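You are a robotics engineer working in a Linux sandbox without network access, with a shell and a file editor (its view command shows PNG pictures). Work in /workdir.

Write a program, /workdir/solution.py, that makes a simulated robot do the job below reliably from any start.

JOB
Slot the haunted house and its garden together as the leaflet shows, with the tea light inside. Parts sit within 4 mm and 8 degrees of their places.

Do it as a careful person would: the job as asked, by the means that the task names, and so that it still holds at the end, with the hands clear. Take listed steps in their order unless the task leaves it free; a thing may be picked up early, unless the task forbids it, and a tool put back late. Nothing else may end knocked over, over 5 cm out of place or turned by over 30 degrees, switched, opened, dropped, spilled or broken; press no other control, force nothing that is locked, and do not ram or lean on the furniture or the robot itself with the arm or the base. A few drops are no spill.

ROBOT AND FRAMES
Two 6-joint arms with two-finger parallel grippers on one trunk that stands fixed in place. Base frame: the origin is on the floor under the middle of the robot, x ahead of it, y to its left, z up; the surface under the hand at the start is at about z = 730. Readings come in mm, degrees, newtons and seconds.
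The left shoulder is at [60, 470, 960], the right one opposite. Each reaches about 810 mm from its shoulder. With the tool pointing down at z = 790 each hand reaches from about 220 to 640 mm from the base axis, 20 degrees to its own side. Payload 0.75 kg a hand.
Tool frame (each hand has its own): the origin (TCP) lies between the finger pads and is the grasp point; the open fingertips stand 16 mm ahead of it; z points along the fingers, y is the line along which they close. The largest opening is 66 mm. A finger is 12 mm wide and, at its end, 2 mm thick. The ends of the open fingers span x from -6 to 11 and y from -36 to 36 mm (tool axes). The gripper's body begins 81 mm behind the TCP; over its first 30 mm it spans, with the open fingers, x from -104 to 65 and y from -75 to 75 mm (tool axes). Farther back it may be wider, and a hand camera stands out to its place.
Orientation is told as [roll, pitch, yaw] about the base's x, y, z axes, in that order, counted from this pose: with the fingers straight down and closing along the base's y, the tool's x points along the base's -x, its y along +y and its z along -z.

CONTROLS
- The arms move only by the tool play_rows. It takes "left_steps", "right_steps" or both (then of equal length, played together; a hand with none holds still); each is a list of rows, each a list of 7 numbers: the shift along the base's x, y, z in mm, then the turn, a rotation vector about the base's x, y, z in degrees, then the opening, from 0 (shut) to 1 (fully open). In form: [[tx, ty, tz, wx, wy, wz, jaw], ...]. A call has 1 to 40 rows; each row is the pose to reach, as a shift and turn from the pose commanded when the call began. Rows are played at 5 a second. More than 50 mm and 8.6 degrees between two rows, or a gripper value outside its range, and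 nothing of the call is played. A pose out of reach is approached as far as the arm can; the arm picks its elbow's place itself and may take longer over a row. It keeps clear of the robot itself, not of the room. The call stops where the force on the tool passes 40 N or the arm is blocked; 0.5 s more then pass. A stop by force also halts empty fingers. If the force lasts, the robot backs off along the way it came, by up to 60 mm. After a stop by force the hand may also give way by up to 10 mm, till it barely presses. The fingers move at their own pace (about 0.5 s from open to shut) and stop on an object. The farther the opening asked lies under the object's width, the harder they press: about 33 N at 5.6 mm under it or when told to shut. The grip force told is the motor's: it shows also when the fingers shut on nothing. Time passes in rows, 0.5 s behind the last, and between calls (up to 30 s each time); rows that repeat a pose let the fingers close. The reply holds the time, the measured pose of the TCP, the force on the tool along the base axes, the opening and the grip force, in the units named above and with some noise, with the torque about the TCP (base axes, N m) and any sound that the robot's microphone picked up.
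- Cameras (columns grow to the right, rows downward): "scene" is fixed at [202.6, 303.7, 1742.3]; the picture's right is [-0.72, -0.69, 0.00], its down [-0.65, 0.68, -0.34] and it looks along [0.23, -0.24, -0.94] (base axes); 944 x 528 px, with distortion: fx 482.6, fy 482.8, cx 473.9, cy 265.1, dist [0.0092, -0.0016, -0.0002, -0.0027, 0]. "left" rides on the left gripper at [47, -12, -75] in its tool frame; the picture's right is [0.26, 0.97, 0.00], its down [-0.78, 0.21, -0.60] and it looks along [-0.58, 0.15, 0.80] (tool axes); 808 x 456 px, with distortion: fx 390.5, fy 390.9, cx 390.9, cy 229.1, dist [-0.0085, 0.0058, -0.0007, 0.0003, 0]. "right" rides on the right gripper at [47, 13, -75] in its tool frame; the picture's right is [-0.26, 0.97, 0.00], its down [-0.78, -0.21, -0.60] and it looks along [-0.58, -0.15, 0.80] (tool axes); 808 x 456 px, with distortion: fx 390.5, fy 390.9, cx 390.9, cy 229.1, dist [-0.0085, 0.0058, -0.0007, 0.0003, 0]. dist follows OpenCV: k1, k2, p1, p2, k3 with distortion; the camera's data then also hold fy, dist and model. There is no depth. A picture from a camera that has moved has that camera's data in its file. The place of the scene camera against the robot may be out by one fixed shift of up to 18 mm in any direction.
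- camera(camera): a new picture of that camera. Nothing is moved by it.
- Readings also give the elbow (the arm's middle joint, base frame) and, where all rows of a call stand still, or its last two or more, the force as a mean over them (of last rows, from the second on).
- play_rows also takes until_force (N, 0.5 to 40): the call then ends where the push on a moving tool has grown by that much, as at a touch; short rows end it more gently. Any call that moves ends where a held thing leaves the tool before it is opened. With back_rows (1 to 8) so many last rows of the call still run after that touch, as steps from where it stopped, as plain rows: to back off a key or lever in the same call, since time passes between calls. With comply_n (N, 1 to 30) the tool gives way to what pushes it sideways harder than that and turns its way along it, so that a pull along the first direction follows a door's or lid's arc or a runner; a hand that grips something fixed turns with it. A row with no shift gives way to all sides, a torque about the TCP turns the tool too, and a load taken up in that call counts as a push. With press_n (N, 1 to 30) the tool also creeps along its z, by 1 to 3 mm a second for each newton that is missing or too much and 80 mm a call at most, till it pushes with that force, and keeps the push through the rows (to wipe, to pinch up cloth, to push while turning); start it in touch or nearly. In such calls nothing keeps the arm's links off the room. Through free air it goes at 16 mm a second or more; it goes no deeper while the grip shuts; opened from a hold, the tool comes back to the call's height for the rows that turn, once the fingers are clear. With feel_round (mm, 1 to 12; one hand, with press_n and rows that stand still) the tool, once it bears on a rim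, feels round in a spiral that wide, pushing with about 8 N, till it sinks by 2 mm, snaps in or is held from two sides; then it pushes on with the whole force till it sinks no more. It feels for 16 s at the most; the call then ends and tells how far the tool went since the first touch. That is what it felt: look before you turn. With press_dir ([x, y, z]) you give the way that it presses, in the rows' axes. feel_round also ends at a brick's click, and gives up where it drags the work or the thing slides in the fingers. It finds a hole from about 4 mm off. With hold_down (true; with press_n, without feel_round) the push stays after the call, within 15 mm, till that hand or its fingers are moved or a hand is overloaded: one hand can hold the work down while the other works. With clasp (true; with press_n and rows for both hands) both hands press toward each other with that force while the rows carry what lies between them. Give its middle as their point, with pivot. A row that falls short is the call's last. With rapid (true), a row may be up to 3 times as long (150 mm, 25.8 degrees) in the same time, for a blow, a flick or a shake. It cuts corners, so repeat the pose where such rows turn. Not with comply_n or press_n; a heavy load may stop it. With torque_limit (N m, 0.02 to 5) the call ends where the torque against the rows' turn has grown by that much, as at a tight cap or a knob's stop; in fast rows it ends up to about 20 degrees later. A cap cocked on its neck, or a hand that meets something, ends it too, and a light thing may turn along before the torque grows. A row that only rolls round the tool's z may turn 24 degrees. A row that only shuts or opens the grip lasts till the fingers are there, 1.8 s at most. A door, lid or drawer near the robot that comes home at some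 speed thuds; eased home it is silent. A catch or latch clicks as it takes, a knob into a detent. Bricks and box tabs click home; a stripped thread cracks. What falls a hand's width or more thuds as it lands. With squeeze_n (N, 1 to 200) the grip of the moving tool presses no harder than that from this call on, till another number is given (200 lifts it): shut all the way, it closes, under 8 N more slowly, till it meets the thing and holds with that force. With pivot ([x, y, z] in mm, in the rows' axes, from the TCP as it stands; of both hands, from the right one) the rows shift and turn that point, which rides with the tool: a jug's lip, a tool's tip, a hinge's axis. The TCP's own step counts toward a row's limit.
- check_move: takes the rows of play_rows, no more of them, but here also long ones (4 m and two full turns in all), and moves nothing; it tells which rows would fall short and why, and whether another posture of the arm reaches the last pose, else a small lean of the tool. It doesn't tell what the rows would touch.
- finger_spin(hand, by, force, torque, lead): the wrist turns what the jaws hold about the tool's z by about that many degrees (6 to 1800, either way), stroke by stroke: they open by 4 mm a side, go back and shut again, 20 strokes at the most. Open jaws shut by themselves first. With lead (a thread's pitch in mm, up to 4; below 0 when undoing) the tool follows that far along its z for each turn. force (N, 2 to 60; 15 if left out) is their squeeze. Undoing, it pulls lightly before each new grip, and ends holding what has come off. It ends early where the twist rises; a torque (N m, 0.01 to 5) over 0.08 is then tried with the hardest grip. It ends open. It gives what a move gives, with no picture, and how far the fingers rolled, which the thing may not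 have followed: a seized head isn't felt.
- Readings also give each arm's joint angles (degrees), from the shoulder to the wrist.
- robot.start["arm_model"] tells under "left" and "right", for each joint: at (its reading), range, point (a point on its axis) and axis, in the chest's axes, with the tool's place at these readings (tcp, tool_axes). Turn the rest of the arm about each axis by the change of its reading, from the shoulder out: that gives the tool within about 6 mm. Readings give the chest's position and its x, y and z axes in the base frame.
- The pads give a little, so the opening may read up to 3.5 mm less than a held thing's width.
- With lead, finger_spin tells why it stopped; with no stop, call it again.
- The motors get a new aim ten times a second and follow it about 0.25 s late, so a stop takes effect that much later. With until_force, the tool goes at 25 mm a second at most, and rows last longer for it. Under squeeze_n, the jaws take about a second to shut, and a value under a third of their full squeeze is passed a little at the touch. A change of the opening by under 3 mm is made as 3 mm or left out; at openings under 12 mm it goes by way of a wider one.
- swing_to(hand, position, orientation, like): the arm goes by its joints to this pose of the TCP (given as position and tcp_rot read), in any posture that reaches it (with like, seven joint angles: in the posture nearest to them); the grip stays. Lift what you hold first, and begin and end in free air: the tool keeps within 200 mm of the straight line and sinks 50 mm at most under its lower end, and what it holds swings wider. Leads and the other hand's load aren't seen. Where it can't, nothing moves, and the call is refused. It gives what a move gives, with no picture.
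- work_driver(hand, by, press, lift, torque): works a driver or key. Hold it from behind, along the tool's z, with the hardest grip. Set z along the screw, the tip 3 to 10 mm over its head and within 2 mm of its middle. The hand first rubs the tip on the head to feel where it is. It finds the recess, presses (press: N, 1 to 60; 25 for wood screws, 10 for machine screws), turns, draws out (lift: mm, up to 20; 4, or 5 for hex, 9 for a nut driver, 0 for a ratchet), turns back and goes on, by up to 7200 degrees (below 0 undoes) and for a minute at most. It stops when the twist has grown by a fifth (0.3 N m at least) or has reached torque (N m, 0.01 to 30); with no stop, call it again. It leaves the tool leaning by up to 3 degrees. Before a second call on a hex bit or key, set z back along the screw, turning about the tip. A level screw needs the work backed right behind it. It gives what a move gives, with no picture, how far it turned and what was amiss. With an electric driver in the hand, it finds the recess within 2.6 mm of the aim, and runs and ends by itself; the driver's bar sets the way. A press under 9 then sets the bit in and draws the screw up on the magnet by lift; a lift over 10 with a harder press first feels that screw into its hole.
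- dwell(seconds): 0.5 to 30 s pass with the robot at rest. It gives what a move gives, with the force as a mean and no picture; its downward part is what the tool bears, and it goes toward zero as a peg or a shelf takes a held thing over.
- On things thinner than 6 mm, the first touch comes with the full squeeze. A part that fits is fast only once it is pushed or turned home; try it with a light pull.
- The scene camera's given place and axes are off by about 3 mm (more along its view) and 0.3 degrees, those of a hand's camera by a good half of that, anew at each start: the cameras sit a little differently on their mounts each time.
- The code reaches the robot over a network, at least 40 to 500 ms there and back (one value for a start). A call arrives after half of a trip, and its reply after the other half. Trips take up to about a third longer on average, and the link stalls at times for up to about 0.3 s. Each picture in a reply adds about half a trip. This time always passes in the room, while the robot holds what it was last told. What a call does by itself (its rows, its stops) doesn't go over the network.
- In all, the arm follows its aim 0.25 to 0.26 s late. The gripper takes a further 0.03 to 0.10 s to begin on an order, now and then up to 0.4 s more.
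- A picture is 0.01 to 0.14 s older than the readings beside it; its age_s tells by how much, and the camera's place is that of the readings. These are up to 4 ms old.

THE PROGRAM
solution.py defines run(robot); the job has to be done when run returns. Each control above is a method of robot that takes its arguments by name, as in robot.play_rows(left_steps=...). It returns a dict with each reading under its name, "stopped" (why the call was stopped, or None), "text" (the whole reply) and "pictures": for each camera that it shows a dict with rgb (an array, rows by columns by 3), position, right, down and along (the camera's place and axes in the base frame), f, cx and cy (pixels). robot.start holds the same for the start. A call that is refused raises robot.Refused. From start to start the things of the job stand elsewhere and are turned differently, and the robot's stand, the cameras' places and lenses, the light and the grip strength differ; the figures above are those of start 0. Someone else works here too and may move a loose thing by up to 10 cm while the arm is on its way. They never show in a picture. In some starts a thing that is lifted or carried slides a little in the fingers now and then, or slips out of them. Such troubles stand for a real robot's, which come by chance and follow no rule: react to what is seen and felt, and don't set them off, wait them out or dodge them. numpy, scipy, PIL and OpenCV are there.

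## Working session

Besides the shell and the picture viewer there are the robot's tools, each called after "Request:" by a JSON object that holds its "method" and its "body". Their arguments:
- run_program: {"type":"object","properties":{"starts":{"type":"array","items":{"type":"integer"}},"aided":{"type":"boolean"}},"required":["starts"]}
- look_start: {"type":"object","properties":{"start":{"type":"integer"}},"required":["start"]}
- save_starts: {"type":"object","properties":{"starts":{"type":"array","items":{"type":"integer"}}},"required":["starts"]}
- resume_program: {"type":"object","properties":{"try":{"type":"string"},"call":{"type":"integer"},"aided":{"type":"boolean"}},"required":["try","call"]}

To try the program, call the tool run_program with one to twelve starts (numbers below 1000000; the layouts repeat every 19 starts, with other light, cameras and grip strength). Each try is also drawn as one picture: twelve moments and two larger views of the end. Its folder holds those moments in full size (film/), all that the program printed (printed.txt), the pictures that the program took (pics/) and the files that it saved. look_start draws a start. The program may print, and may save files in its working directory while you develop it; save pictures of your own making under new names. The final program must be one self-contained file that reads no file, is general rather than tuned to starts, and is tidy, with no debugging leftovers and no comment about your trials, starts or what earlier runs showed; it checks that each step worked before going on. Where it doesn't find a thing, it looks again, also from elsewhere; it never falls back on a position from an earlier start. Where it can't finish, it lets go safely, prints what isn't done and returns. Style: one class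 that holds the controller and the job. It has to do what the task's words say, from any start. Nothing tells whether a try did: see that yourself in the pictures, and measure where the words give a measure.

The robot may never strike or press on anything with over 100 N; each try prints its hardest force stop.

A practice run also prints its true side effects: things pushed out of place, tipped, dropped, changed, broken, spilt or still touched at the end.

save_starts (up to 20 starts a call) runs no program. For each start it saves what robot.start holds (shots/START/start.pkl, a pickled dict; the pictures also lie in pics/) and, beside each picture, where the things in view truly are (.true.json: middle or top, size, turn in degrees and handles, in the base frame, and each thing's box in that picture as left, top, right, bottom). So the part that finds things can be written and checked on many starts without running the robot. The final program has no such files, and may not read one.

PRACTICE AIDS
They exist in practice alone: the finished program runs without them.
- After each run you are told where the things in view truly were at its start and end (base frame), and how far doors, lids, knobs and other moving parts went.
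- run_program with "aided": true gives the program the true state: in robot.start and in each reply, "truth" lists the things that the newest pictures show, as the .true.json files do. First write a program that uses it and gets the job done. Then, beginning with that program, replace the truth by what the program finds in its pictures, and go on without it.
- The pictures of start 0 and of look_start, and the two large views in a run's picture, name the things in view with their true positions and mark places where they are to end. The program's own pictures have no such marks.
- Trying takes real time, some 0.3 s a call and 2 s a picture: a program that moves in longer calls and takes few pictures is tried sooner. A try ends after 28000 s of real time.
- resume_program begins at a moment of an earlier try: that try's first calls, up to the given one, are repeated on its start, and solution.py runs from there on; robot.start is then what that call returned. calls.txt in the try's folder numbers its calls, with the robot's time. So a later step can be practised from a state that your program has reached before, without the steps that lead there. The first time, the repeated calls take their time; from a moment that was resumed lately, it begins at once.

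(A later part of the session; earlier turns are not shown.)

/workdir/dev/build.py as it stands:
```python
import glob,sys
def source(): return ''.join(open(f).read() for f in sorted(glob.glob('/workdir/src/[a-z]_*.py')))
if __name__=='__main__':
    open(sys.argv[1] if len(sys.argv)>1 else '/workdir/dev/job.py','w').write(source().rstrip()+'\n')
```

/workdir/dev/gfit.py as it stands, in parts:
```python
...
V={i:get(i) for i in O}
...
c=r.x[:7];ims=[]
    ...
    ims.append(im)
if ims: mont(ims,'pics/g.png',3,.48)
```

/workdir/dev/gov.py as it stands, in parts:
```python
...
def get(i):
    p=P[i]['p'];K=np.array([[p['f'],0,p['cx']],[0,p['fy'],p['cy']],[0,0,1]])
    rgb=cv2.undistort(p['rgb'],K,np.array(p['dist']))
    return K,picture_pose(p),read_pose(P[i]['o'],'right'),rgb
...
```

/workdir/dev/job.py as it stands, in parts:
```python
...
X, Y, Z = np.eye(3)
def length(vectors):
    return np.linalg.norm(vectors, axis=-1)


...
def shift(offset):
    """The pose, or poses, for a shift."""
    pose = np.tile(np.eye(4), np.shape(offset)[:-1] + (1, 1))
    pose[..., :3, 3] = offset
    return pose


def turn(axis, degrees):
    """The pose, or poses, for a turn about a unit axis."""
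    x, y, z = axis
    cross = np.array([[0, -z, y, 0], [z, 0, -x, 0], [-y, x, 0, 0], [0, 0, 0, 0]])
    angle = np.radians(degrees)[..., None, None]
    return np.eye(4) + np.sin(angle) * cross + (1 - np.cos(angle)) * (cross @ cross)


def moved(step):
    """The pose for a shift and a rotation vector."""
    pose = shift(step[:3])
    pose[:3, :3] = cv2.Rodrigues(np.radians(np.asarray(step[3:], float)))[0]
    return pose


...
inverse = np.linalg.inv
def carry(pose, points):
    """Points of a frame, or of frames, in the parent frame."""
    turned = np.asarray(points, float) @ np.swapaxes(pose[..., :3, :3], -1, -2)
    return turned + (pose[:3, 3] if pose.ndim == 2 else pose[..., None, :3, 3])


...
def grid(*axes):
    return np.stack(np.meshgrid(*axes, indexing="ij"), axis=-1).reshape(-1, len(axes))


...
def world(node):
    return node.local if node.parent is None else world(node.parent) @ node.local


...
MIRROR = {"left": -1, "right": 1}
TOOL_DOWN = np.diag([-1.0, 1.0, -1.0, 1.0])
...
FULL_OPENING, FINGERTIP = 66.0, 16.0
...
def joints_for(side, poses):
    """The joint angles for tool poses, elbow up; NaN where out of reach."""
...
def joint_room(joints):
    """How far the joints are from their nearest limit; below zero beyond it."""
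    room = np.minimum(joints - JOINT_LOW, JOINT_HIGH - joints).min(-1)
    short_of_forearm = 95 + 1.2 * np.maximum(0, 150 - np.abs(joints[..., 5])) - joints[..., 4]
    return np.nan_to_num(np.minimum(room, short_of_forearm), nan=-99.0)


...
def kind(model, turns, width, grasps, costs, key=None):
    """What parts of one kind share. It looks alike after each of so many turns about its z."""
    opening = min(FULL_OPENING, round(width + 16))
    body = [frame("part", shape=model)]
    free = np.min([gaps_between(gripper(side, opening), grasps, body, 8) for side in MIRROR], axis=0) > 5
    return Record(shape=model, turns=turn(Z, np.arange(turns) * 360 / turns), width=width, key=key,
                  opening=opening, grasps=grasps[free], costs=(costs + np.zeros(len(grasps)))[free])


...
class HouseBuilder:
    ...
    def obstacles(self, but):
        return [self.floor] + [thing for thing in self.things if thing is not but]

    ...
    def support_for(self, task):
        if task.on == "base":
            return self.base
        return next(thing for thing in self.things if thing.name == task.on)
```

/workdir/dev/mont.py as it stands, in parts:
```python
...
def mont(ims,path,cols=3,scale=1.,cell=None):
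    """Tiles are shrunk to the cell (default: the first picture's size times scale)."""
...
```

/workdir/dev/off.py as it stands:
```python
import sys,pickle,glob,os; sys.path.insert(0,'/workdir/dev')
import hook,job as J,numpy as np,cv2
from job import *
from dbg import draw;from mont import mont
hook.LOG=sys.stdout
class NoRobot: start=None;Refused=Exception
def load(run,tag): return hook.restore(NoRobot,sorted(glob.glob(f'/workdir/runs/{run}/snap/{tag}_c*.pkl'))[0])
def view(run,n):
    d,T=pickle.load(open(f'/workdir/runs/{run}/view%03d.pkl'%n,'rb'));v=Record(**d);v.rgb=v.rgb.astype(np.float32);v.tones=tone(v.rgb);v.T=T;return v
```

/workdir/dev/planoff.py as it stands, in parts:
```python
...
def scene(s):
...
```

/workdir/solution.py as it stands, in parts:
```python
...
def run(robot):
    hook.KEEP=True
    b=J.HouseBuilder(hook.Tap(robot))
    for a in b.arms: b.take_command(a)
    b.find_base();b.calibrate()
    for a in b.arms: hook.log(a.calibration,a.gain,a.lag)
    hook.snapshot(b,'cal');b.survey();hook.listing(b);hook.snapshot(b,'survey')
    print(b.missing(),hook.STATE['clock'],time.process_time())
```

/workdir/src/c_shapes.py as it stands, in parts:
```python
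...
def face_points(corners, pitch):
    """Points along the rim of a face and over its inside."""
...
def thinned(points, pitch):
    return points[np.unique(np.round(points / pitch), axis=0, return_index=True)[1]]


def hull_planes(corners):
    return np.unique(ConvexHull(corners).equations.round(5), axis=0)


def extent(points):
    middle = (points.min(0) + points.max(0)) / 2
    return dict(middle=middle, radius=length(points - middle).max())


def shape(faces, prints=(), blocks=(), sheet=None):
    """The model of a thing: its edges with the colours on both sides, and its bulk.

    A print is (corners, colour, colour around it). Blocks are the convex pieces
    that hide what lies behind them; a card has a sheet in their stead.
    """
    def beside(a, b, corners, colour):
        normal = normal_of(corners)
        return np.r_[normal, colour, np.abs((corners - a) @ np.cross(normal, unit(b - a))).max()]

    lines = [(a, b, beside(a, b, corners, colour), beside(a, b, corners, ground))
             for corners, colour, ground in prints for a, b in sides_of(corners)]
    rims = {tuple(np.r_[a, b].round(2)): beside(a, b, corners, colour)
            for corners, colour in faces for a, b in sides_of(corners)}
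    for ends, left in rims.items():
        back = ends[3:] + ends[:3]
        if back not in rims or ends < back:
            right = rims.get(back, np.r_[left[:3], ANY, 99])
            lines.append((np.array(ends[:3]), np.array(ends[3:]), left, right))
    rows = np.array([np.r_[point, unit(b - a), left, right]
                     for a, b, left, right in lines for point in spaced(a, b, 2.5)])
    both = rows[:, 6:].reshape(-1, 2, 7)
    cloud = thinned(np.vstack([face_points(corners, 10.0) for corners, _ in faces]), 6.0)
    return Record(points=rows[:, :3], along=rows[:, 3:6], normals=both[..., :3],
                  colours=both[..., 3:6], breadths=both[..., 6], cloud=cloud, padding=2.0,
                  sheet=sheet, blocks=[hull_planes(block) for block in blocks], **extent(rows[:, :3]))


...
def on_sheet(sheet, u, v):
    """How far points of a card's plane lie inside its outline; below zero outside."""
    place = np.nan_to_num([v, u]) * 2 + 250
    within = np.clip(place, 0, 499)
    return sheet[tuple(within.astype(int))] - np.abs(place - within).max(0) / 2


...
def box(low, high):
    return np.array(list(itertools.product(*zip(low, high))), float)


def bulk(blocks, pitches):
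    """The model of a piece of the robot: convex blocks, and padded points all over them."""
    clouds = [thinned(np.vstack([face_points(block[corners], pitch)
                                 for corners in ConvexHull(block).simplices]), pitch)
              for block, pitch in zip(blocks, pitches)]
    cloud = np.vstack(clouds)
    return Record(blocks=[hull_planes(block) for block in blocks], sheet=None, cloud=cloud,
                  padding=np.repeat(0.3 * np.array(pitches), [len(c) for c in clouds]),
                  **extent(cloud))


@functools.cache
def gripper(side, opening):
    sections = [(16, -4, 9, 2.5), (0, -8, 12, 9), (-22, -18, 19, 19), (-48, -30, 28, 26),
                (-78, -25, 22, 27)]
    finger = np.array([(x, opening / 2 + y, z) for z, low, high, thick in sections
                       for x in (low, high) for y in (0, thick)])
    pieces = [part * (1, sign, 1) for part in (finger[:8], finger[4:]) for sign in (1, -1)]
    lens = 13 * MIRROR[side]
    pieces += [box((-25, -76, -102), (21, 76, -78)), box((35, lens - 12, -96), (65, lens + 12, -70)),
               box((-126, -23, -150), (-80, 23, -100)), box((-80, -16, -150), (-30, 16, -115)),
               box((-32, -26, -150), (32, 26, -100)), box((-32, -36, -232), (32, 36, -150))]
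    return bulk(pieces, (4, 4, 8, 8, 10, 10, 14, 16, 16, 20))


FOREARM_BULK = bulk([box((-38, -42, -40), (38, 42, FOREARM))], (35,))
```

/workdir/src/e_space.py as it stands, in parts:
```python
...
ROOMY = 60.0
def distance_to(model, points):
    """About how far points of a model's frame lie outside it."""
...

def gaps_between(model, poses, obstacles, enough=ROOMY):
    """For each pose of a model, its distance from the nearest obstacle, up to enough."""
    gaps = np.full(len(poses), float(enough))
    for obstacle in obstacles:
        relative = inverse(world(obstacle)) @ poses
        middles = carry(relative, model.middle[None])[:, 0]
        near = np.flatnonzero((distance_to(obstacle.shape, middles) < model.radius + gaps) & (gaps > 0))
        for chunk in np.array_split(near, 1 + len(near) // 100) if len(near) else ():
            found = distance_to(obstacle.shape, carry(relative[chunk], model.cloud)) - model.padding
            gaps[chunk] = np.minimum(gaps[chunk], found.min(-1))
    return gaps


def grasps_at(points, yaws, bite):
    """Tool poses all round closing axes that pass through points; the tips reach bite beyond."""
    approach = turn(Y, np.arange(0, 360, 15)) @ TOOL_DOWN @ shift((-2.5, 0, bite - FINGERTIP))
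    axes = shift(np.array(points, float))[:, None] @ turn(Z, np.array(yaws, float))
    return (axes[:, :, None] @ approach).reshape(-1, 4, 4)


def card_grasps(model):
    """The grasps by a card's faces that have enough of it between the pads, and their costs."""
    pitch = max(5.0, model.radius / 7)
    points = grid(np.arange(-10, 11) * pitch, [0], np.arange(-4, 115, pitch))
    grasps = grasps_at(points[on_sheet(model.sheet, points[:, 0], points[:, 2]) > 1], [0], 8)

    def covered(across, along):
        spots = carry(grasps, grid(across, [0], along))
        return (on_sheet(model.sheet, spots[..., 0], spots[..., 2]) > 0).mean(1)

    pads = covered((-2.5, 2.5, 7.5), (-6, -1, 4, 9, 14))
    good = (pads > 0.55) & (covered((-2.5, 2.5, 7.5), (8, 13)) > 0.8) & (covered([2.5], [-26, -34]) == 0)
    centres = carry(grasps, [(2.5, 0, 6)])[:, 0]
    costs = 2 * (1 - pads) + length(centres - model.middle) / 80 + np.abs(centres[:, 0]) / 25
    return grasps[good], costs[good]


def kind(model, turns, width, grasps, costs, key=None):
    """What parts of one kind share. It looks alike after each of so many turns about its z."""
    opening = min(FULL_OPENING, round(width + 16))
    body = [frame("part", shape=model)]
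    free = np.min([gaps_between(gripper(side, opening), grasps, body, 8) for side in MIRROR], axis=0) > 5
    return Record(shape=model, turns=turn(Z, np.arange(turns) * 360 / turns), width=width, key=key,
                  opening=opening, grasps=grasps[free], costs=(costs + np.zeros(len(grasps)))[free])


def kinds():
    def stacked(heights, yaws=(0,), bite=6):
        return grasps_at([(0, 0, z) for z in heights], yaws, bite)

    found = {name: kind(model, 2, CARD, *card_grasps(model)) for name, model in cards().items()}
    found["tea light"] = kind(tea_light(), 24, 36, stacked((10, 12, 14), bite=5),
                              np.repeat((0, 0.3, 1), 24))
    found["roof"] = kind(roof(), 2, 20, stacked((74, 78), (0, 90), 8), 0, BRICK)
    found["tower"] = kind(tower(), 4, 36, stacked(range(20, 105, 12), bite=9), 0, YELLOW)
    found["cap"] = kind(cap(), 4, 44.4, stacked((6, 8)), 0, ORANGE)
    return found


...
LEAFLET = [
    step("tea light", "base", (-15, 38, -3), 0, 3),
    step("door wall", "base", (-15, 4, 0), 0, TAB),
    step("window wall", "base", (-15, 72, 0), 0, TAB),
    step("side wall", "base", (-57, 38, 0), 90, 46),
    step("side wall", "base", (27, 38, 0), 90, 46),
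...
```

```bash
cd /workdir && python3 - <<'E'
s=open('src/c_shapes.py').read()
s=s.replace('''    return dict(middle=middle, radius=length(points - middle).max())
''','''    return dict(middle=middle, radius=length(points - middle).max())


def bunched(cloud, padding):
    """Points in compact bunches of equal size, so that far ones can be passed over."""
    depth = max(0, int(np.log2(len(cloud) / 20)))
    size = -(-len(cloud) // 2 ** depth)
    bunches = np.resize(np.c_[cloud, padding + 0 * cloud[:, 0]], (1, size * 2 ** depth, 4))
    for _ in range(depth):
        longest = np.ptp(bunches[..., :3], axis=1).argmax(1)
        order = bunches[np.arange(len(bunches)), :, longest].argsort(1)
        bunches = np.take_along_axis(bunches, order[..., None], 1).reshape(2 * len(bunches), -1, 4)
    points, paddings = bunches[..., :3], bunches[..., 3]
    centres = points.mean(1)
    return dict(cloud=cloud, bunches=points, paddings=paddings, centres=centres,
                reaches=(length(points - centres[:, None]) + paddings).max(1))
''')
s=s.replace('''    cloud = thinned(np.vstack([face_points(corners, 10.0) for corners, _ in faces]), 6.0)
''','''    cloud = thinned(np.vstack([face_points(corners, 8.0) for corners, _ in faces]), 3.0)
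''')
s=s.replace('''colours=both[..., 3:6], breadths=both[..., 6], cloud=cloud, padding=2.0,
                  sheet=sheet, blocks=[hull_planes(block) for block in blocks], **extent(rows[:, :3]))''','''colours=both[..., 3:6], breadths=both[..., 6], sheet=sheet,
                  blocks=[hull_planes(block) for block in blocks],
                  **extent(rows[:, :3]), **bunched(cloud, 1.5))''')
a=s.index('def bulk(');b=s.index('@functools.cache')
s=s[:a]+'''def bulk(blocks, pitches):
    """The model of a piece of the robot: convex blocks, and padded points all over them."""
    clouds = [thinned(np.vstack([face_points(block[corners], pitch)
                                 for corners in ConvexHull(block).simplices]), pitch)
              for block, pitch in zip(blocks, pitches)]
    cloud = np.vstack(clouds)
    padding = np.repeat(0.25 * np.array(pitches), [len(points) for points in clouds])
    return Record(blocks=[hull_planes(block) for block in blocks], sheet=None,
                  **extent(cloud), **bunched(cloud, padding))


'''+s[b:]
s=s.replace("(4, 4, 8, 8, 10, 10, 14, 16, 16, 20)","(3, 3, 5, 5, 5, 8, 10, 12, 12, 16)").replace("(35,))","(25,))")
open('src/c_shapes.py','w').write(s)
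s=open('src/e_space.py').read()
a=s.index('def gaps_between(');b=s.index('def kind(')
s=s[:a]+'''def gaps_between(model, poses, obstacles, enough=ROOMY):
    """For each pose of a model, its distance from the nearest obstacle, up to enough."""
    gaps = np.full(len(poses), float(enough))
    for obstacle in obstacles:
        relative = inverse(world(obstacle)) @ poses
        distance = distance_to(obstacle.shape, carry(relative, model.middle[None])[:, 0])
        near = np.flatnonzero((distance < model.radius + gaps) & (gaps > 0))
        for chunk in np.array_split(near, 1 + len(near) // 200) if len(near) else ():
            distance = distance_to(obstacle.shape, carry(relative[chunk], model.centres))
            bound = np.minimum(gaps[chunk], (distance + model.reaches).min(1))
            rows, bunches = np.nonzero(distance - model.reaches < bound[:, None])
            found = distance_to(obstacle.shape, carry(relative[chunk[rows]], model.bunches[bunches]))
            np.minimum.at(gaps, chunk[rows], (found - model.paddings[bunches]).min(-1))
    return gaps


def grasps_at(points, yaws, bite):
    """Tool poses all round closing axes that pass through points; the tips reach bite beyond."""
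    approach = turn(Y, np.arange(0, 360, 5)) @ TOOL_DOWN @ shift((-2.5, 0, bite - FINGERTIP))
    axes = shift(np.array(points, float))[:, None] @ turn(Z, np.array(yaws, float))
    return (axes[:, :, None] @ approach).reshape(-1, 4, 4)


def card_grasps(model):
    """The grasps by a card's faces that have enough of it between the pads, and their costs."""
    pitch = max(3.0, model.radius / 12)
    points = grid(np.arange(-13, 14) * pitch, [0], np.arange(-4, 115, pitch))
    grasps = grasps_at(points[on_sheet(model.sheet, points[:, 0], points[:, 2]) > 1], [0], 5)

    def covered(across, along):
        spots = carry(grasps, grid(across, [0], along))
        return (on_sheet(model.sheet, spots[..., 0], spots[..., 2]) > 0).mean(1)

    pads = covered((-2.5, 2.5, 7.5), (-6, -3, 0, 3, 6, 9, 12, 15))
    good = (pads > 0.42) & (covered((-2.5, 2.5, 7.5), (10, 14)) > 0.8) & (covered([2.5], [-12, -30]) == 0)
    centres = carry(grasps, [(2.5, 0, 8)])[:, 0]
    costs = 4 * (1 - pads) ** 2 + length(centres - model.middle) / 80 + np.abs(centres[:, 0]) / 25
    return grasps[good], costs[good]


'''+s[b:]
s=s.replace("np.repeat((0, 0.3, 1), 24)","np.repeat((0, 0.3, 1), 72)")
open('src/e_space.py','w').write(s)
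E
python3 dev/build.py; cat > dev/tight.py <<'E'
import sys;sys.path.insert(0,'/workdir/dev')
from planoff import *
def best(b,part,pose,rise,op,slack=0):
    out=[]
    for arm in b.arms:
        k=part.kind;hands=(pose@k.turns[:,None]@k.grasps).reshape(-1,4,4);gc=np.tile(k.costs,len(k.turns))
        sw=np.stack([hands,shift(rise/2*Z)@hands,shift(rise*Z)@hands]);room=joint_room(joints_for(arm.side,sw)).min(0)
        ok=np.flatnonzero(room>-slack)
        if not len(ok): out.append('-');continue
        obs=b.obstacles(part);g=np.full(len(ok),10.)
        for p in sw:
            m=g>0;g[m]=np.minimum(g[m],gaps_between(gripper(arm.side,op),p[ok][m],obs,10))
        i=(g+np.minimum(room[ok],15)/100).argmax();h=inverse(pose)@hands[ok[i]]
        out.append('%s g%.1f n%d lean%.0f room%.0f'%(arm.side[0],g[i],(g>3).sum(),np.degrees(np.arctan2(-h[0,2],-h[2,2])),room[ok[i]]))
    return g.max() if len(ok) else -9,out
if __name__=='__main__':
  t0=time.time();K=kinds();print({n:len(k.grasps) for n,k in K.items()},time.time()-t0)
  for s in map(int,sys.argv[1:]):
    b=scene(s);done=[];t0=time.time()
    order=LEAFLET
    for task in order:
        part=[t for t in b.things if t.name==task.name and t not in done][0];done.append(part)
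        if task.name in('side wall','gravestone','pumpkin','ghost','fence'):
            o=best(b,part,world(b.support_for(task))@task.place,task.depth+8,10)[1]
            if not any('g10' in x for x in o): print(s,task.name,task.place[:2,3],o)
        part.parent=b.support_for(task);part.local=task.place
E
python3 dev/tight.py 1 3 0 7 > /tmp/a.txt & python3 dev/tight.py 8 9 11 6 >/tmp/b.txt; wait; cat /tmp/a.txt /tmp/b.txt
```

```text
{'door wall': 2951, 'window wall': 3022, 'side wall': 4333, 'bat': 2900, 'black tree': 3261, 'brown tree': 2816, 'gravestone': 4752, 'pumpkin': 4571, 'ghost': 6317, 'fence': 5425, 'tea light': 216, 'roof': 69, 'tower': 493, 'cap': 144} 4.275507926940918
1 side wall [-57.  38.] ['l g6.2 n54 lean-10 room21', '-']
1 side wall [27. 38.] ['l g5.5 n9 lean-15 room6', 'r g1.7 n0 lean-25 room3']
1 pumpkin [-62. -38.] ['l g6.6 n13 lean-65 room13', 'r g-0.0 n0 lean25 room5']
3 side wall [-57.  38.] ['l g6.2 n27 lean-10 room11', '-']
3 side wall [27. 38.] ['l g0.0 n0 lean-30 room2', 'r g-0.1 n0 lean-65 room1']
3 pumpkin [-62. -38.] ['l g6.6 n13 lean-65 room18', 'r g-0.1 n0 lean50 room4']
0 side wall [-57.  38.] ['l g6.2 n50 lean10 room28', 'r g1.9 n0 lean-25 room3']
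0 side wall [27. 38.] ['l g6.2 n46 lean10 room19', 'r g-0.8 n0 lean-50 room0']
0 gravestone [ 56. -38.] ['l g-0.1 n0 lean-55 room3', 'r g-0.1 n0 lean-55 room8']
0 gravestone [116. -38.] ['-', '-']
0 pumpkin [-62. -38.] ['l g6.6 n13 lean-65 room3', 'r g6.6 n13 lean-65 room15']
7 side wall [-57.  38.] ['l g-0.8 n0 lean45 room4', 'r g6.2 n54 lean10 room20']
7 side wall [27. 38.] ['l g6.2 n22 lean10 room9', 'r g4.3 n4 lean20 room6']
7 pumpkin [-62. -38.] ['-', 'r g1.4 n0 lean-60 room10']
{'door wall': 2951, 'window wall': 3022, 'side wall': 4333, 'bat': 2900, 'black tree': 3261, 'brown tree': 2816, 'gravestone': 4752, 'pumpkin': 4571, 'ghost': 6317, 'fence': 5425, 'tea light': 216, 'roof': 69, 'tower': 493, 'cap': 144} 4.35326361656189
8 side wall [-57.  38.] ['l g-0.1 n0 lean-65 room7', 'r g1.9 n0 lean25 room3']
8 side wall [27. 38.] ['l g5.5 n10 lean-15 room7', 'r g6.2 n38 lean10 room15']
8 pumpkin [-62. -38.] ['l g-0.0 n0 lean25 room12', '-']
8 ghost [-118.  -38.] ['l g4.0 n5 lean25 room4', '-']
9 side wall [-57.  38.] ['l g-0.8 n0 lean-50 room3', 'r g6.2 n15 lean10 room0']
9 side wall [27. 38.] ['l g1.7 n0 lean-25 room3', 'r g6.2 n48 lean10 room20']
9 pumpkin [-62. -38.] ['l g-0.0 n0 lean25 room4', '-']
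9 ghost [-118.  -38.] ['l g-0.1 n0 lean55 room4', '-']
11 side wall [-57.  38.] ['-', 'r g-0.1 n0 lean-65 room7']
11 side wall [27. 38.] ['-', 'r g5.5 n10 lean-15 room7']
11 pumpkin [-62. -38.] ['l g6.6 n13 lean-65 room3', 'r g-0.0 n0 lean25 room12']
6 side wall [-57.  38.] ['l g-0.8 n0 lean-50 room4', 'r g5.5 n9 lean-15 room6']
6 side wall [27. 38.] ['-', 'r g6.2 n46 lean-10 room19']
6 pumpkin [-62. -38.] ['l g6.6 n13 lean-65 room12', 'r g-0.0 n0 lean25 room21']
```

```bash
cd /workdir && cat > /tmp/f.py <<'E'
import sys; sys.argv=sys.argv[:1]; sys.path.insert(0,'/workdir/dev')
from gfit import *
ims=[]
for i,xp in((12,25),(18,-27),(9,25),(3,-27)):
    V[i]=get(i);K,C,H,rgb=V[i];k=5
    ys,zs=np.meshgrid(np.arange(-80,80,1/k),np.arange(20,-110,-1/k))
    xs=np.interp(zs,(-78,-48,-22,0,16),(22,28,19,12,9)) if xp>0 else np.interp(zs,(-78,-48,-22,0,16),(-25,-30,-18,-8,-4))
    A=V[0][2];M=inverse(C)@A@moved(c[:6])@inverse(A)@H@turn(Z,c[6]);X=carry(M,np.stack([xs,ys,zs],-1).reshape(-1,3))
    uv=(X[:,:2]/X[:,2:]*np.diag(K)[:2]+K[:2,2]).reshape(*ys.shape,2).astype(np.float32)
    im=cv2.remap(rgb,uv[...,0],uv[...,1],cv2.INTER_CUBIC);im=(255*np.clip(im/140.,0,1)**.6).astype(np.uint8)[...,::-1].copy()
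    for y in range(-80,81,10): cv2.line(im,((y+80)*k,0),((y+80)*k,650),(0,200,0),1);cv2.putText(im,str(y),((y+80)*k+2,12),0,.45,(0,0,255),1)
    for z in range(20,-110,-10): cv2.line(im,(0,(20-z)*k),(800,(20-z)*k),(0,200,0),1);cv2.putText(im,str(z),(2,(20-z)*k-2),0,.45,(0,0,255),1)
    ims.append(im)
mont(ims,'pics/g.png',2,1)
E
python3 /tmp/f.py >/dev/null
```

```text
(no output)
```

View /workdir/pics/g.png

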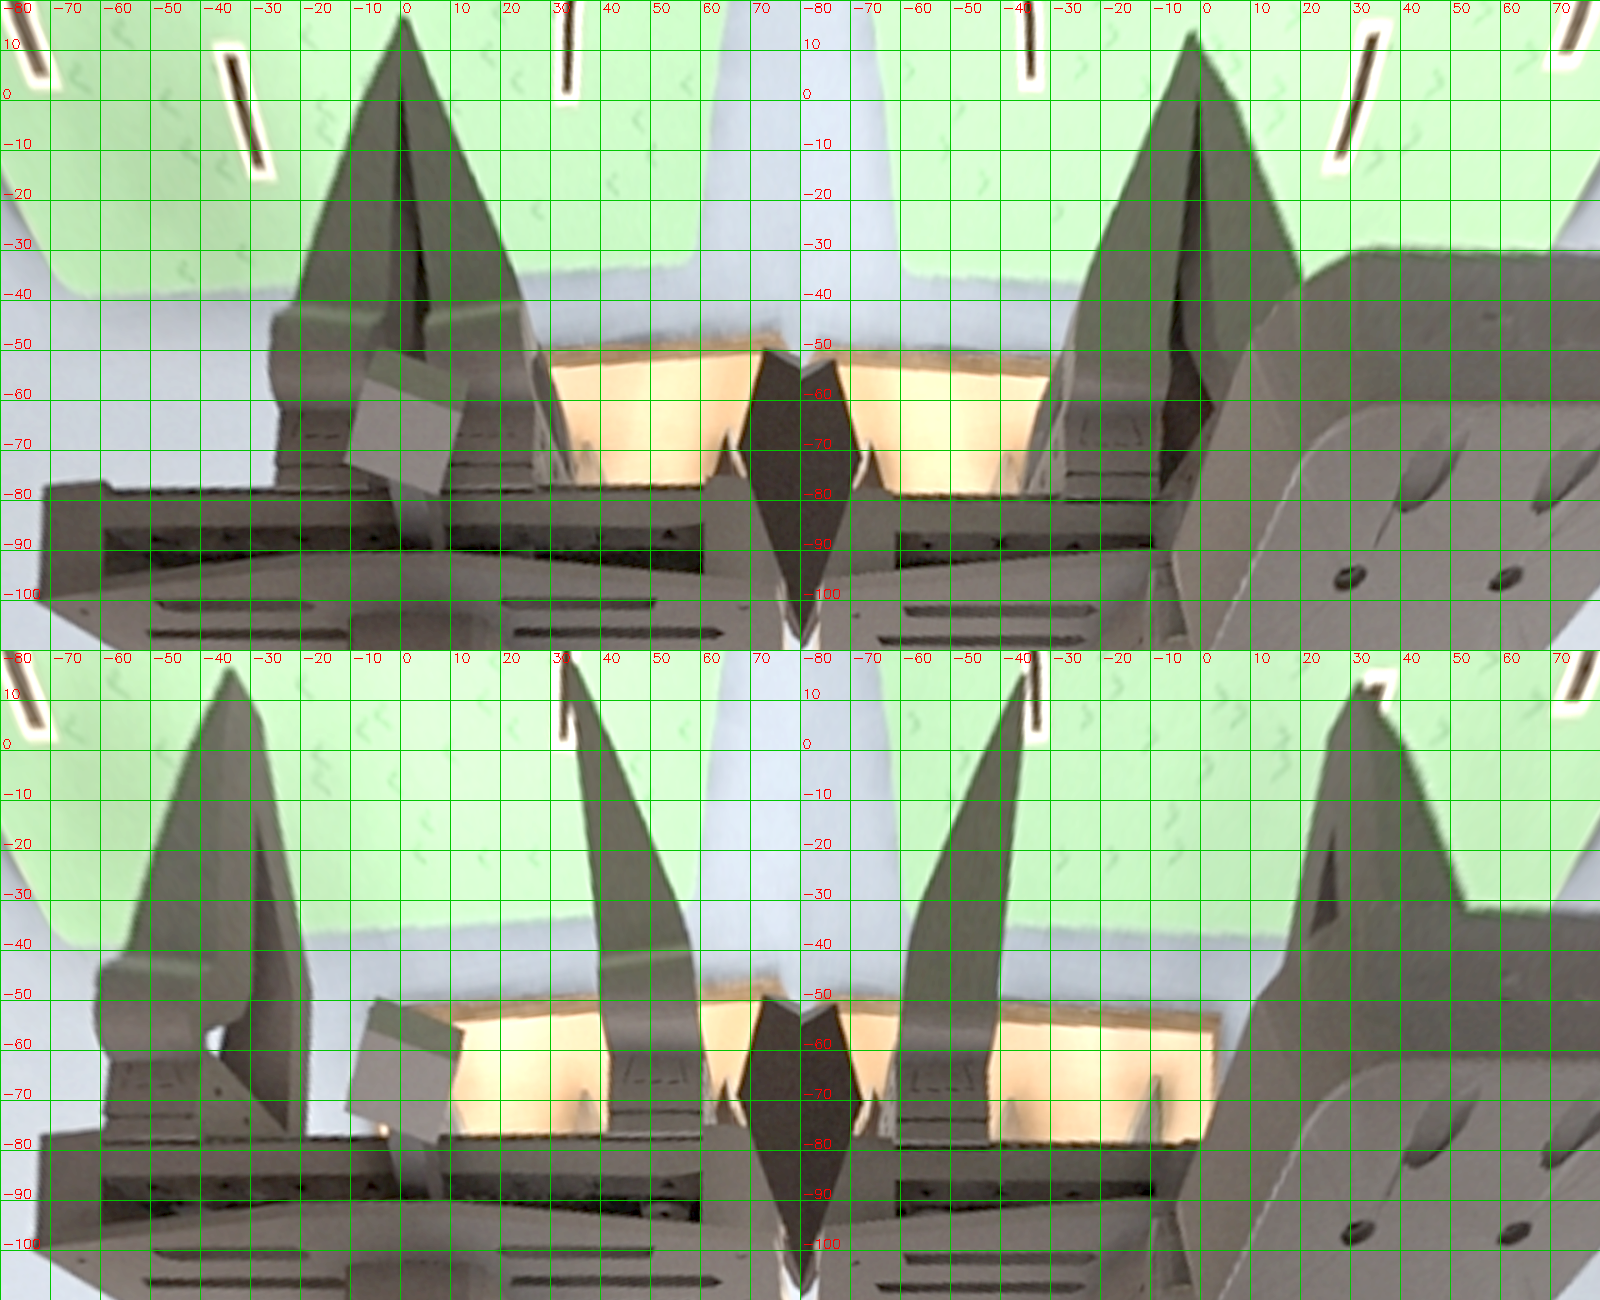

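```bash
cd /workdir && python3 - <<'E'
import re
s=open('src/c_shapes.py').read()
a=s.index('@functools.cache');b=s.index('FOREARM_BULK')
s=s[:a]+'''@functools.cache
def gripper(opening):
    sections = [(16, -4, 9, 2), (0, -8, 12, 8), (-22, -18, 19, 17), (-36, -25, 25, 22),
                (-50, -30, 28, 24), (-78, -25, 22, 26)]
    finger = np.array([(x, opening / 2 + y, z) for z, low, high, thick in sections
                       for x in (low, high) for y in (0, thick)])
    fingers = [piece * (1, sign, 1) for piece in (finger[:8], finger[4:]) for sign in (1, -1)]
    rail, camera = box((-25, -76, -102), (21, 76, -78)), box((35, -24, -96), (65, 24, -70))
    bracket = [box((-126, -23, -150), (-80, 23, -100)), box((-80, -16, -150), (-30, 16, -115))]
    wrist = [box((-32, -26, -150), (32, 26, -100)), box((-32, -36, -232), (32, 36, -150))]
    return bulk([*fingers, rail, camera, *bracket, *wrist], (3, 3, 4, 4, 5, 8, 10, 12, 12, 16))


'''+s[b:]
open('src/c_shapes.py','w').write(s)
for f in('src/f_job.py','src/g_job.py','dev/tight.py'):
    s=open(f).read();s=re.sub(r'gripper\((arm|giver|giver\.other)\.side, ?','gripper(',s);open(f,'w').write(s)
s=open('src/e_space.py').read()
s=s.replace("np.min([gaps_between(gripper(side, opening), grasps, body, 8) for side in MIRROR], axis=0) > 5","gaps_between(gripper(opening), grasps, body, 8) > 5")
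open('src/e_space.py','w').write(s)
s=open('solution.py').read().replace('hook.KEEP=True','hook.KEEP=False');open('solution.py','w').write(s)
E
python3 dev/build.py; grep -n "gripper(" dev/job.py; python3 dev/tight.py 8; python3 - <<'E'
import sys,time,resource;sys.path.insert(0,'/workdir/dev')
from planoff import *
t=time.time();b=scene(1);print(time.time()-t,resource.getrusage(0).ru_maxrss/1e3)
E
```

```text
507:def gripper(opening):
865:    free = gaps_between(gripper(opening), grasps, body, 8) > 5
1033:        return [frame("gripper", None, tool_pose(arm.side, joints), shape=gripper(round(arm.width))),
1044:        movers = [(gripper(round(arm.width)), hands),
1405:                gripper(part.kind.opening), poses[open_], obstacles, 12))
1436:            holder = [frame("gripper", None, grasps[k], shape=gripper(kind.opening))]
1437:            gaps = gaps_between(gripper(kind.opening), takes[hopeful], holder, 12)
{'door wall': 2960, 'window wall': 3026, 'side wall': 4334, 'bat': 2900, 'black tree': 3262, 'brown tree': 2816, 'gravestone': 4752, 'pumpkin': 4571, 'ghost': 6317, 'fence': 5425, 'tea light': 216, 'roof': 70, 'tower': 493, 'cap': 144} 3.0166122913360596
8 side wall [-57.  38.] ['l g-0.1 n0 lean-65 room7', 'r g1.6 n0 lean25 room3']
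8 side wall [27. 38.] ['l g5.8 n16 lean-15 room7', 'r g6.1 n47 lean5 room13']
8 pumpkin [-62. -38.] ['l g-0.0 n0 lean25 room12', '-']
8 ghost [-118.  -38.] ['l g4.0 n6 lean25 room4', '-']
3.234478235244751 152.328
```

Request:
{"method": "run_program", "body": {"starts": [9,12,16,17,18,5,6,15]}}

```text
start 9: the program ran to its end; ended at 367 s after 81 calls; force stops 0; side effects: none; picture: runs/016_start9/film.png
truly, at the start (base frame, mm): garden base middle [460.0, -20.0, 745.0], turned 175.0 degrees; door wall middle [615.0, 230.0, 804.0], turned -90.0 degrees; window wall middle [615.0, 357.0, 804.0], turned -90.0 degrees; side wall middle [550.0, 230.0, 772.0], turned -90.0 degrees; side wall middle [550.0, 357.0, 772.0], turned -90.0 degrees; black tree middle [615.0, -240.0, 797.0], turned -90.0 degrees; brown tree middle [616.0, -355.0, 792.0], turned -90.0 degrees; card ghost middle [550.0, -240.0, 775.0], turned -90.0 degrees; card pumpkin middle [490.0, -365.0, 767.0], turned -90.0 degrees; gravestone middle [490.0, -220.0, 768.0], turned -90.0 degrees; gravestone middle [490.0, -290.0, 768.0], turned -90.0 degrees; fence middle [490.0, 230.0, 763.0], turned -90.0 degrees; fence middle [490.0, 357.0, 763.0], turned -90.0 degrees; card bat middle [550.0, -340.0, 763.0], turned -90.0 degrees; tea light middle [322.0, -213.0, 756.0], turned -131.0 degrees; roof middle [377.0, 335.0, 781.0], turned -69.0 degrees
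truly, at the end (base frame, mm): garden base middle [460.0, -20.0, 745.0], turned 175.0 degrees; door wall middle [615.0, 230.0, 804.0], turned -90.0 degrees; window wall middle [615.0, 357.0, 804.0], turned -90.0 degrees; side wall middle [550.0, 230.0, 772.0], turned -90.0 degrees; side wall middle [550.0, 357.0, 772.0], turned -90.0 degrees; black tree middle [615.0, -240.0, 797.0], turned -90.0 degrees; brown tree middle [616.0, -355.0, 792.0], turned -90.0 degrees; card ghost middle [550.0, -240.0, 775.0], turned -90.0 degrees; card pumpkin middle [490.0, -365.0, 767.0], turned -90.0 degrees; gravestone middle [490.0, -220.0, 768.0], turned -90.0 degrees; gravestone middle [490.0, -290.0, 768.0], turned -90.0 degrees; fence middle [490.0, 230.0, 763.0], turned -90.0 degrees; fence middle [490.0, 357.0, 763.0], turned -90.0 degrees; card bat middle [550.0, -340.0, 763.0], turned -90.0 degrees; tea light middle [322.0, -213.0, 756.0], turned -131.0 degrees; roof middle [377.0, 335.0, 781.0], turned -69.0 degrees
[] 366.5 282.016073949

start 12: the program ran to its end; ended at 326 s after 95 calls; force stops 0; side effects: none; picture: runs/016_start12/film.png
truly, at the start (base frame, mm): garden base middle [476.0, 48.0, 745.0], turned -93.0 degrees; door wall middle [618.0, 276.0, 804.0], turned -93.0 degrees; window wall middle [625.0, 402.0, 804.0], turned -93.0 degrees; side wall middle [554.0, 279.0, 772.0], turned -93.0 degrees; side wall middle [560.0, 406.0, 772.0], turned -93.0 degrees; black tree middle [594.0, -194.0, 797.0], turned -93.0 degrees; brown tree middle [589.0, -309.0, 792.0], turned -93.0 degrees; card ghost middle [529.0, -190.0, 775.0], turned -93.0 degrees; card pumpkin middle [463.0, -312.0, 767.0], turned -93.0 degrees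; gravestone middle [470.0, -167.0, 768.0], turned -93.0 degrees; gravestone middle [467.0, -237.0, 768.0], turned -93.0 degrees; fence middle [494.0, 282.0, 763.0], turned -93.0 degrees; fence middle [500.0, 409.0, 763.0], turned -93.0 degrees; card bat middle [524.0, -290.0, 763.0], turned -93.0 degrees; tea light middle [328.0, -12.0, 756.0], turned -45.0 degrees; roof middle [387.0, 437.0, 781.0], turned -46.0 degrees
truly, at the end (base frame, mm): garden base middle [476.0, 48.0, 745.0], turned -93.0 degrees; door wall middle [618.0, 276.0, 804.0], turned -93.0 degrees; window wall middle [625.0, 402.0, 804.0], turned -93.0 degrees; side wall middle [554.0, 279.0, 772.0], turned -93.0 degrees; side wall middle [560.0, 406.0, 772.0], turned -93.0 degrees; black tree middle [594.0, -194.0, 797.0], turned -93.0 degrees; brown tree middle [589.0, -309.0, 792.0], turned -93.0 degrees; card ghost middle [529.0, -190.0, 775.0], turned -93.0 degrees; card pumpkin middle [463.0, -312.0, 767.0], turned -93.0 degrees; gravestone middle [470.0, -167.0, 768.0], turned -93.0 degrees; gravestone middle [467.0, -237.0, 768.0], turned -93.0 degrees; fence middle [494.0, 282.0, 763.0], turned -93.0 degrees; fence middle [500.0, 409.0, 763.0], turned -93.0 degrees; card bat middle [524.0, -290.0, 763.0], turned -93.0 degrees; tea light middle [328.0, -12.0, 756.0], turned -45.0 degrees; roof middle [387.0, 437.0, 781.0], turned -46.0 degrees
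[] 325.7 260.103180968

start 16: the program ran to its end; ended at 379 s after 87 calls; force stops 0; side effects: none; picture: runs/016_start16/film.png
truly, at the start (base frame, mm): garden base middle [485.0, 45.0, 745.0], turned -90.0 degrees; door wall middle [615.0, 280.0, 804.0], turned -90.0 degrees; window wall middle [615.0, 407.0, 804.0], turned -90.0 degrees; side wall middle [550.0, 280.0, 772.0], turned -90.0 degrees; side wall middle [550.0, 407.0, 772.0], turned -90.0 degrees; black tree middle [615.0, -190.0, 797.0], turned -90.0 degrees; brown tree middle [616.0, -305.0, 792.0], turned -90.0 degrees; card ghost middle [550.0, -190.0, 775.0], turned -90.0 degrees; card pumpkin middle [490.0, -315.0, 767.0], turned -90.0 degrees; gravestone middle [490.0, -170.0, 768.0], turned -90.0 degrees; gravestone middle [490.0, -240.0, 768.0], turned -90.0 degrees; fence middle [490.0, 280.0, 763.0], turned -90.0 degrees; fence middle [490.0, 407.0, 763.0], turned -90.0 degrees; card bat middle [550.0, -290.0, 763.0], turned -90.0 degrees; tea light middle [310.0, -125.0, 756.0], turned -87.0 degrees; roof middle [373.0, 272.0, 781.0], turned 20.0 degrees
truly, at the end (base frame, mm): garden base middle [485.0, 45.0, 745.0], turned -90.0 degrees; door wall middle [615.0, 280.0, 804.0], turned -90.0 degrees; window wall middle [615.0, 407.0, 804.0], turned -90.0 degrees; side wall middle [550.0, 280.0, 772.0], turned -90.0 degrees; side wall middle [550.0, 407.0, 772.0], turned -90.0 degrees; black tree middle [615.0, -190.0, 797.0], turned -90.0 degrees; brown tree middle [616.0, -305.0, 792.0], turned -90.0 degrees; card ghost middle [550.0, -190.0, 775.0], turned -90.0 degrees; card pumpkin middle [490.0, -315.0, 767.0], turned -90.0 degrees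; gravestone middle [490.0, -170.0, 768.0], turned -90.0 degrees; gravestone middle [490.0, -240.0, 768.0], turned -90.0 degrees; fence middle [490.0, 280.0, 763.0], turned -90.0 degrees; fence middle [490.0, 407.0, 763.0], turned -90.0 degrees; card bat middle [550.0, -290.0, 763.0], turned -90.0 degrees; tea light middle [310.0, -125.0, 756.0], turned -87.0 degrees; roof middle [373.0, 272.0, 781.0], turned 20.0 degrees
[] 378.6 294.699675281

start 17: the program ran to its end; ended at 289 s after 73 calls; force stops 0; side effects: none; picture: runs/016_start17/film.png
truly, at the start (base frame, mm): garden base middle [485.0, -105.0, 745.0], turned -90.0 degrees; door wall middle [615.0, 130.0, 804.0], turned -90.0 degrees; window wall middle [615.0, 257.0, 804.0], turned -90.0 degrees; side wall middle [550.0, 130.0, 772.0], turned -90.0 degrees; side wall middle [550.0, 257.0, 772.0], turned -90.0 degrees; black tree middle [615.0, -340.0, 797.0], turned -90.0 degrees; brown tree middle [616.0, -455.0, 792.0], turned -90.0 degrees; card ghost middle [550.0, -340.0, 775.0], turned -90.0 degrees; card pumpkin middle [490.0, -465.0, 767.0], turned -90.0 degrees; gravestone middle [490.0, -320.0, 768.0], turned -90.0 degrees; gravestone middle [490.0, -390.0, 768.0], turned -90.0 degrees; fence middle [490.0, 130.0, 763.0], turned -90.0 degrees; fence middle [490.0, 257.0, 763.0], turned -90.0 degrees; card bat middle [550.0, -440.0, 763.0], turned -90.0 degrees; tea light middle [315.0, -229.0, 756.0], turned -98.0 degrees; roof middle [370.0, 180.0, 781.0], turned -25.0 degrees
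truly, at the end (base frame, mm): garden base middle [485.0, -105.0, 745.0], turned -90.0 degrees; door wall middle [615.0, 130.0, 804.0], turned -90.0 degrees; window wall middle [615.0, 257.0, 804.0], turned -90.0 degrees; side wall middle [550.0, 130.0, 772.0], turned -90.0 degrees; side wall middle [550.0, 257.0, 772.0], turned -90.0 degrees; black tree middle [615.0, -340.0, 797.0], turned -90.0 degrees; brown tree middle [616.0, -455.0, 792.0], turned -90.0 degrees; card ghost middle [550.0, -340.0, 775.0], turned -90.0 degrees; card pumpkin middle [490.0, -465.0, 767.0], turned -90.0 degrees; gravestone middle [490.0, -320.0, 768.0], turned -90.0 degrees; gravestone middle [490.0, -390.0, 768.0], turned -90.0 degrees; fence middle [490.0, 130.0, 763.0], turned -90.0 degrees; fence middle [490.0, 257.0, 763.0], turned -90.0 degrees; card bat middle [550.0, -440.0, 763.0], turned -90.0 degrees; tea light middle [315.0, -229.0, 756.0], turned -98.0 degrees; roof middle [370.0, 180.0, 781.0], turned -25.0 degrees
[] 289.3 258.168531872

start 18: the program ran to its end; ended at 267 s after 64 calls; force stops 0; side effects: none; picture: runs/016_start18/film.png
truly, at the start (base frame, mm): garden base middle [475.0, -109.0, 745.0], turned -91.0 degrees; door wall middle [608.0, 125.0, 804.0], turned -91.0 degrees; window wall middle [610.0, 252.0, 804.0], turned -91.0 degrees; side wall middle [543.0, 126.0, 772.0], turned -91.0 degrees; side wall middle [545.0, 253.0, 772.0], turned -91.0 degrees; black tree middle [602.0, -345.0, 797.0], turned -91.0 degrees; brown tree middle [602.0, -460.0, 792.0], turned -91.0 degrees; card ghost middle [537.0, -344.0, 775.0], turned -91.0 degrees; gravestone middle [478.0, -324.0, 768.0], turned -91.0 degrees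; gravestone middle [477.0, -394.0, 768.0], turned -91.0 degrees; fence middle [483.0, 126.0, 763.0], turned -91.0 degrees; fence middle [485.0, 253.0, 763.0], turned -91.0 degrees; card bat middle [536.0, -444.0, 763.0], turned -91.0 degrees; tea light middle [290.0, -285.0, 756.0], turned -132.0 degrees; roof middle [395.0, 298.0, 776.0], turned 92.0 degrees; tower middle [346.0, -382.0, 796.0], turned -46.0 degrees
truly, at the end (base frame, mm): garden base middle [475.0, -109.0, 745.0], turned -91.0 degrees; door wall middle [608.0, 125.0, 804.0], turned -91.0 degrees; window wall middle [610.0, 252.0, 804.0], turned -91.0 degrees; side wall middle [543.0, 126.0, 772.0], turned -91.0 degrees; side wall middle [545.0, 253.0, 772.0], turned -91.0 degrees; black tree middle [602.0, -345.0, 797.0], turned -91.0 degrees; brown tree middle [602.0, -460.0, 792.0], turned -91.0 degrees; card ghost middle [537.0, -344.0, 775.0], turned -91.0 degrees; card pumpkin middle [476.0, -469.0, 767.0], turned -91.0 degrees; gravestone middle [478.0, -324.0, 768.0], turned -91.0 degrees; gravestone middle [477.0, -394.0, 768.0], turned -91.0 degrees; fence middle [483.0, 126.0, 763.0], turned -91.0 degrees; fence middle [485.0, 253.0, 763.0], turned -91.0 degrees; card bat middle [536.0, -444.0, 763.0], turned -91.0 degrees; tea light middle [290.0, -285.0, 756.0], turned -132.0 degrees; roof middle [395.0, 298.0, 776.0], turned 92.0 degrees
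[] 267.0 170.683256702

start 5: the program ran to its end; ended at 433 s after 125 calls; force stops 0; side effects: none; picture: runs/016_start5/film.png
truly, at the start (base frame, mm): garden base middle [453.0, -54.0, 745.0], turned -90.0 degrees; door wall middle [583.0, 181.0, 804.0], turned -90.0 degrees; window wall middle [584.0, 308.0, 804.0], turned -90.0 degrees; side wall middle [518.0, 181.0, 772.0], turned -90.0 degrees; side wall middle [519.0, 308.0, 772.0], turned -90.0 degrees; black tree middle [582.0, -289.0, 797.0], turned -90.0 degrees; brown tree middle [583.0, -404.0, 792.0], turned -90.0 degrees; card ghost middle [517.0, -289.0, 775.0], turned -90.0 degrees; card pumpkin middle [457.0, -414.0, 767.0], turned -90.0 degrees; gravestone middle [457.0, -269.0, 768.0], turned -90.0 degrees; gravestone middle [457.0, -339.0, 768.0], turned -90.0 degrees; fence middle [458.0, 181.0, 763.0], turned -90.0 degrees; card bat middle [517.0, -389.0, 763.0], turned -90.0 degrees; tea light middle [300.0, 43.0, 756.0], turned 77.0 degrees; roof middle [352.0, 289.0, 781.0], turned 71.0 degrees; tower middle [396.0, -572.0, 748.0], turned -78.0 degrees
truly, at the end (base frame, mm): garden base middle [453.0, -54.0, 745.0], turned -90.0 degrees; door wall middle [583.0, 181.0, 804.0], turned -90.0 degrees; window wall middle [584.0, 308.0, 804.0], turned -90.0 degrees; side wall middle [518.0, 181.0, 772.0], turned -90.0 degrees; side wall middle [519.0, 308.0, 772.0], turned -90.0 degrees; black tree middle [582.0, -289.0, 797.0], turned -90.0 degrees; brown tree middle [583.0, -404.0, 792.0], turned -90.0 degrees; card ghost middle [517.0, -289.0, 775.0], turned -90.0 degrees; card pumpkin middle [457.0, -414.0, 767.0], turned -90.0 degrees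; gravestone middle [457.0, -269.0, 768.0], turned -90.0 degrees; gravestone middle [457.0, -339.0, 768.0], turned -90.0 degrees; fence middle [458.0, 181.0, 763.0], turned -90.0 degrees; fence middle [459.0, 308.0, 763.0], turned -90.0 degrees; card bat middle [517.0, -389.0, 763.0], turned -90.0 degrees; tea light middle [300.0, 43.0, 756.0], turned 77.0 degrees; roof middle [352.0, 289.0, 781.0], turned 71.0 degrees
[] 432.6 231.720282063

start 6: the program ran to its end; ended at 671 s after 170 calls; force stops 0; side effects: none; picture: runs/016_start6/film.png
truly, at the start (base frame, mm): garden base middle [468.0, -105.0, 745.0], turned -89.0 degrees; door wall middle [595.0, 131.0, 804.0], turned -89.0 degrees; window wall middle [593.0, 258.0, 804.0], turned -89.0 degrees; side wall middle [530.0, 130.0, 772.0], turned -89.0 degrees; side wall middle [528.0, 257.0, 772.0], turned -89.0 degrees; black tree middle [601.0, -339.0, 797.0], turned -89.0 degrees; brown tree middle [603.0, -454.0, 792.0], turned -89.0 degrees; card ghost middle [536.0, -340.0, 775.0], turned -89.0 degrees; card pumpkin middle [477.0, -465.0, 767.0], turned -89.0 degrees; gravestone middle [475.0, -320.0, 768.0], turned -89.0 degrees; gravestone middle [476.0, -390.0, 768.0], turned -89.0 degrees; fence middle [470.0, 130.0, 763.0], turned -89.0 degrees; fence middle [468.0, 257.0, 763.0], turned -89.0 degrees; card bat middle [537.0, -440.0, 763.0], turned -89.0 degrees; tea light middle [417.0, -315.0, 756.0], turned -104.0 degrees; roof middle [345.0, 187.0, 781.0], turned 39.0 degrees
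truly, at the end (base frame, mm): garden base middle [468.0, -105.0, 745.0], turned -89.0 degrees; door wall middle [595.0, 131.0, 804.0], turned -89.0 degrees; window wall middle [593.0, 258.0, 804.0], turned -89.0 degrees; side wall middle [530.0, 130.0, 772.0], turned -89.0 degrees; side wall middle [528.0, 257.0, 772.0], turned -89.0 degrees; black tree middle [601.0, -339.0, 797.0], turned -89.0 degrees; brown tree middle [603.0, -454.0, 792.0], turned -89.0 degrees; card ghost middle [536.0, -340.0, 775.0], turned -89.0 degrees; card pumpkin middle [477.0, -465.0, 767.0], turned -89.0 degrees; gravestone middle [475.0, -320.0, 768.0], turned -89.0 degrees; gravestone middle [476.0, -390.0, 768.0], turned -89.0 degrees; fence middle [470.0, 130.0, 763.0], turned -89.0 degrees; fence middle [468.0, 257.0, 763.0], turned -89.0 degrees; card bat middle [537.0, -440.0, 763.0], turned -89.0 degrees; tea light middle [417.0, -315.0, 756.0], turned -104.0 degrees; roof middle [345.0, 187.0, 781.0], turned 39.0 degrees
['tower', 'cap'] 670.3 388.109537271

start 15: the program ran to its end; ended at 292 s after 61 calls; force stops 0; side effects: none; picture: runs/016_start15/film.png
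truly, at the start (base frame, mm): garden base middle [482.0, 50.0, 745.0], turned -91.0 degrees; door wall middle [614.0, 283.0, 804.0], turned -91.0 degrees; window wall middle [616.0, 410.0, 804.0], turned -91.0 degrees; side wall middle [549.0, 284.0, 772.0], turned -91.0 degrees; side wall middle [551.0, 411.0, 772.0], turned -91.0 degrees; black tree middle [609.0, -187.0, 797.0], turned -91.0 degrees; brown tree middle [608.0, -302.0, 792.0], turned -91.0 degrees; card ghost middle [544.0, -186.0, 775.0], turned -91.0 degrees; card pumpkin middle [482.0, -310.0, 767.0], turned -91.0 degrees; gravestone middle [484.0, -165.0, 768.0], turned -91.0 degrees; gravestone middle [483.0, -235.0, 768.0], turned -91.0 degrees; fence middle [489.0, 285.0, 763.0], turned -91.0 degrees; fence middle [491.0, 412.0, 763.0], turned -91.0 degrees; card bat middle [543.0, -286.0, 763.0], turned -91.0 degrees; tea light middle [341.0, -166.0, 756.0], turned -19.0 degrees; roof middle [347.0, 341.0, 781.0], turned -107.0 degrees
truly, at the end (base frame, mm): garden base middle [482.0, 50.0, 745.0], turned -91.0 degrees; door wall middle [614.0, 283.0, 804.0], turned -91.0 degrees; window wall middle [616.0, 410.0, 804.0], turned -91.0 degrees; side wall middle [549.0, 284.0, 772.0], turned -91.0 degrees; side wall middle [551.0, 411.0, 772.0], turned -91.0 degrees; black tree middle [609.0, -187.0, 797.0], turned -91.0 degrees; brown tree middle [608.0, -302.0, 792.0], turned -91.0 degrees; card ghost middle [544.0, -186.0, 775.0], turned -91.0 degrees; card pumpkin middle [482.0, -310.0, 767.0], turned -91.0 degrees; gravestone middle [484.0, -165.0, 768.0], turned -91.0 degrees; gravestone middle [483.0, -235.0, 768.0], turned -91.0 degrees; fence middle [489.0, 285.0, 763.0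], turned -91.0 degrees; fence middle [491.0, 412.0, 763.0], turned -91.0 degrees; card bat middle [543.0, -286.0, 763.0], turned -91.0 degrees; tea light middle [341.0, -166.0, 756.0], turned -19.0 degrees; roof middle [347.0, 341.0, 781.0], turned -107.0 degrees
[] 291.8 177.481744426
```

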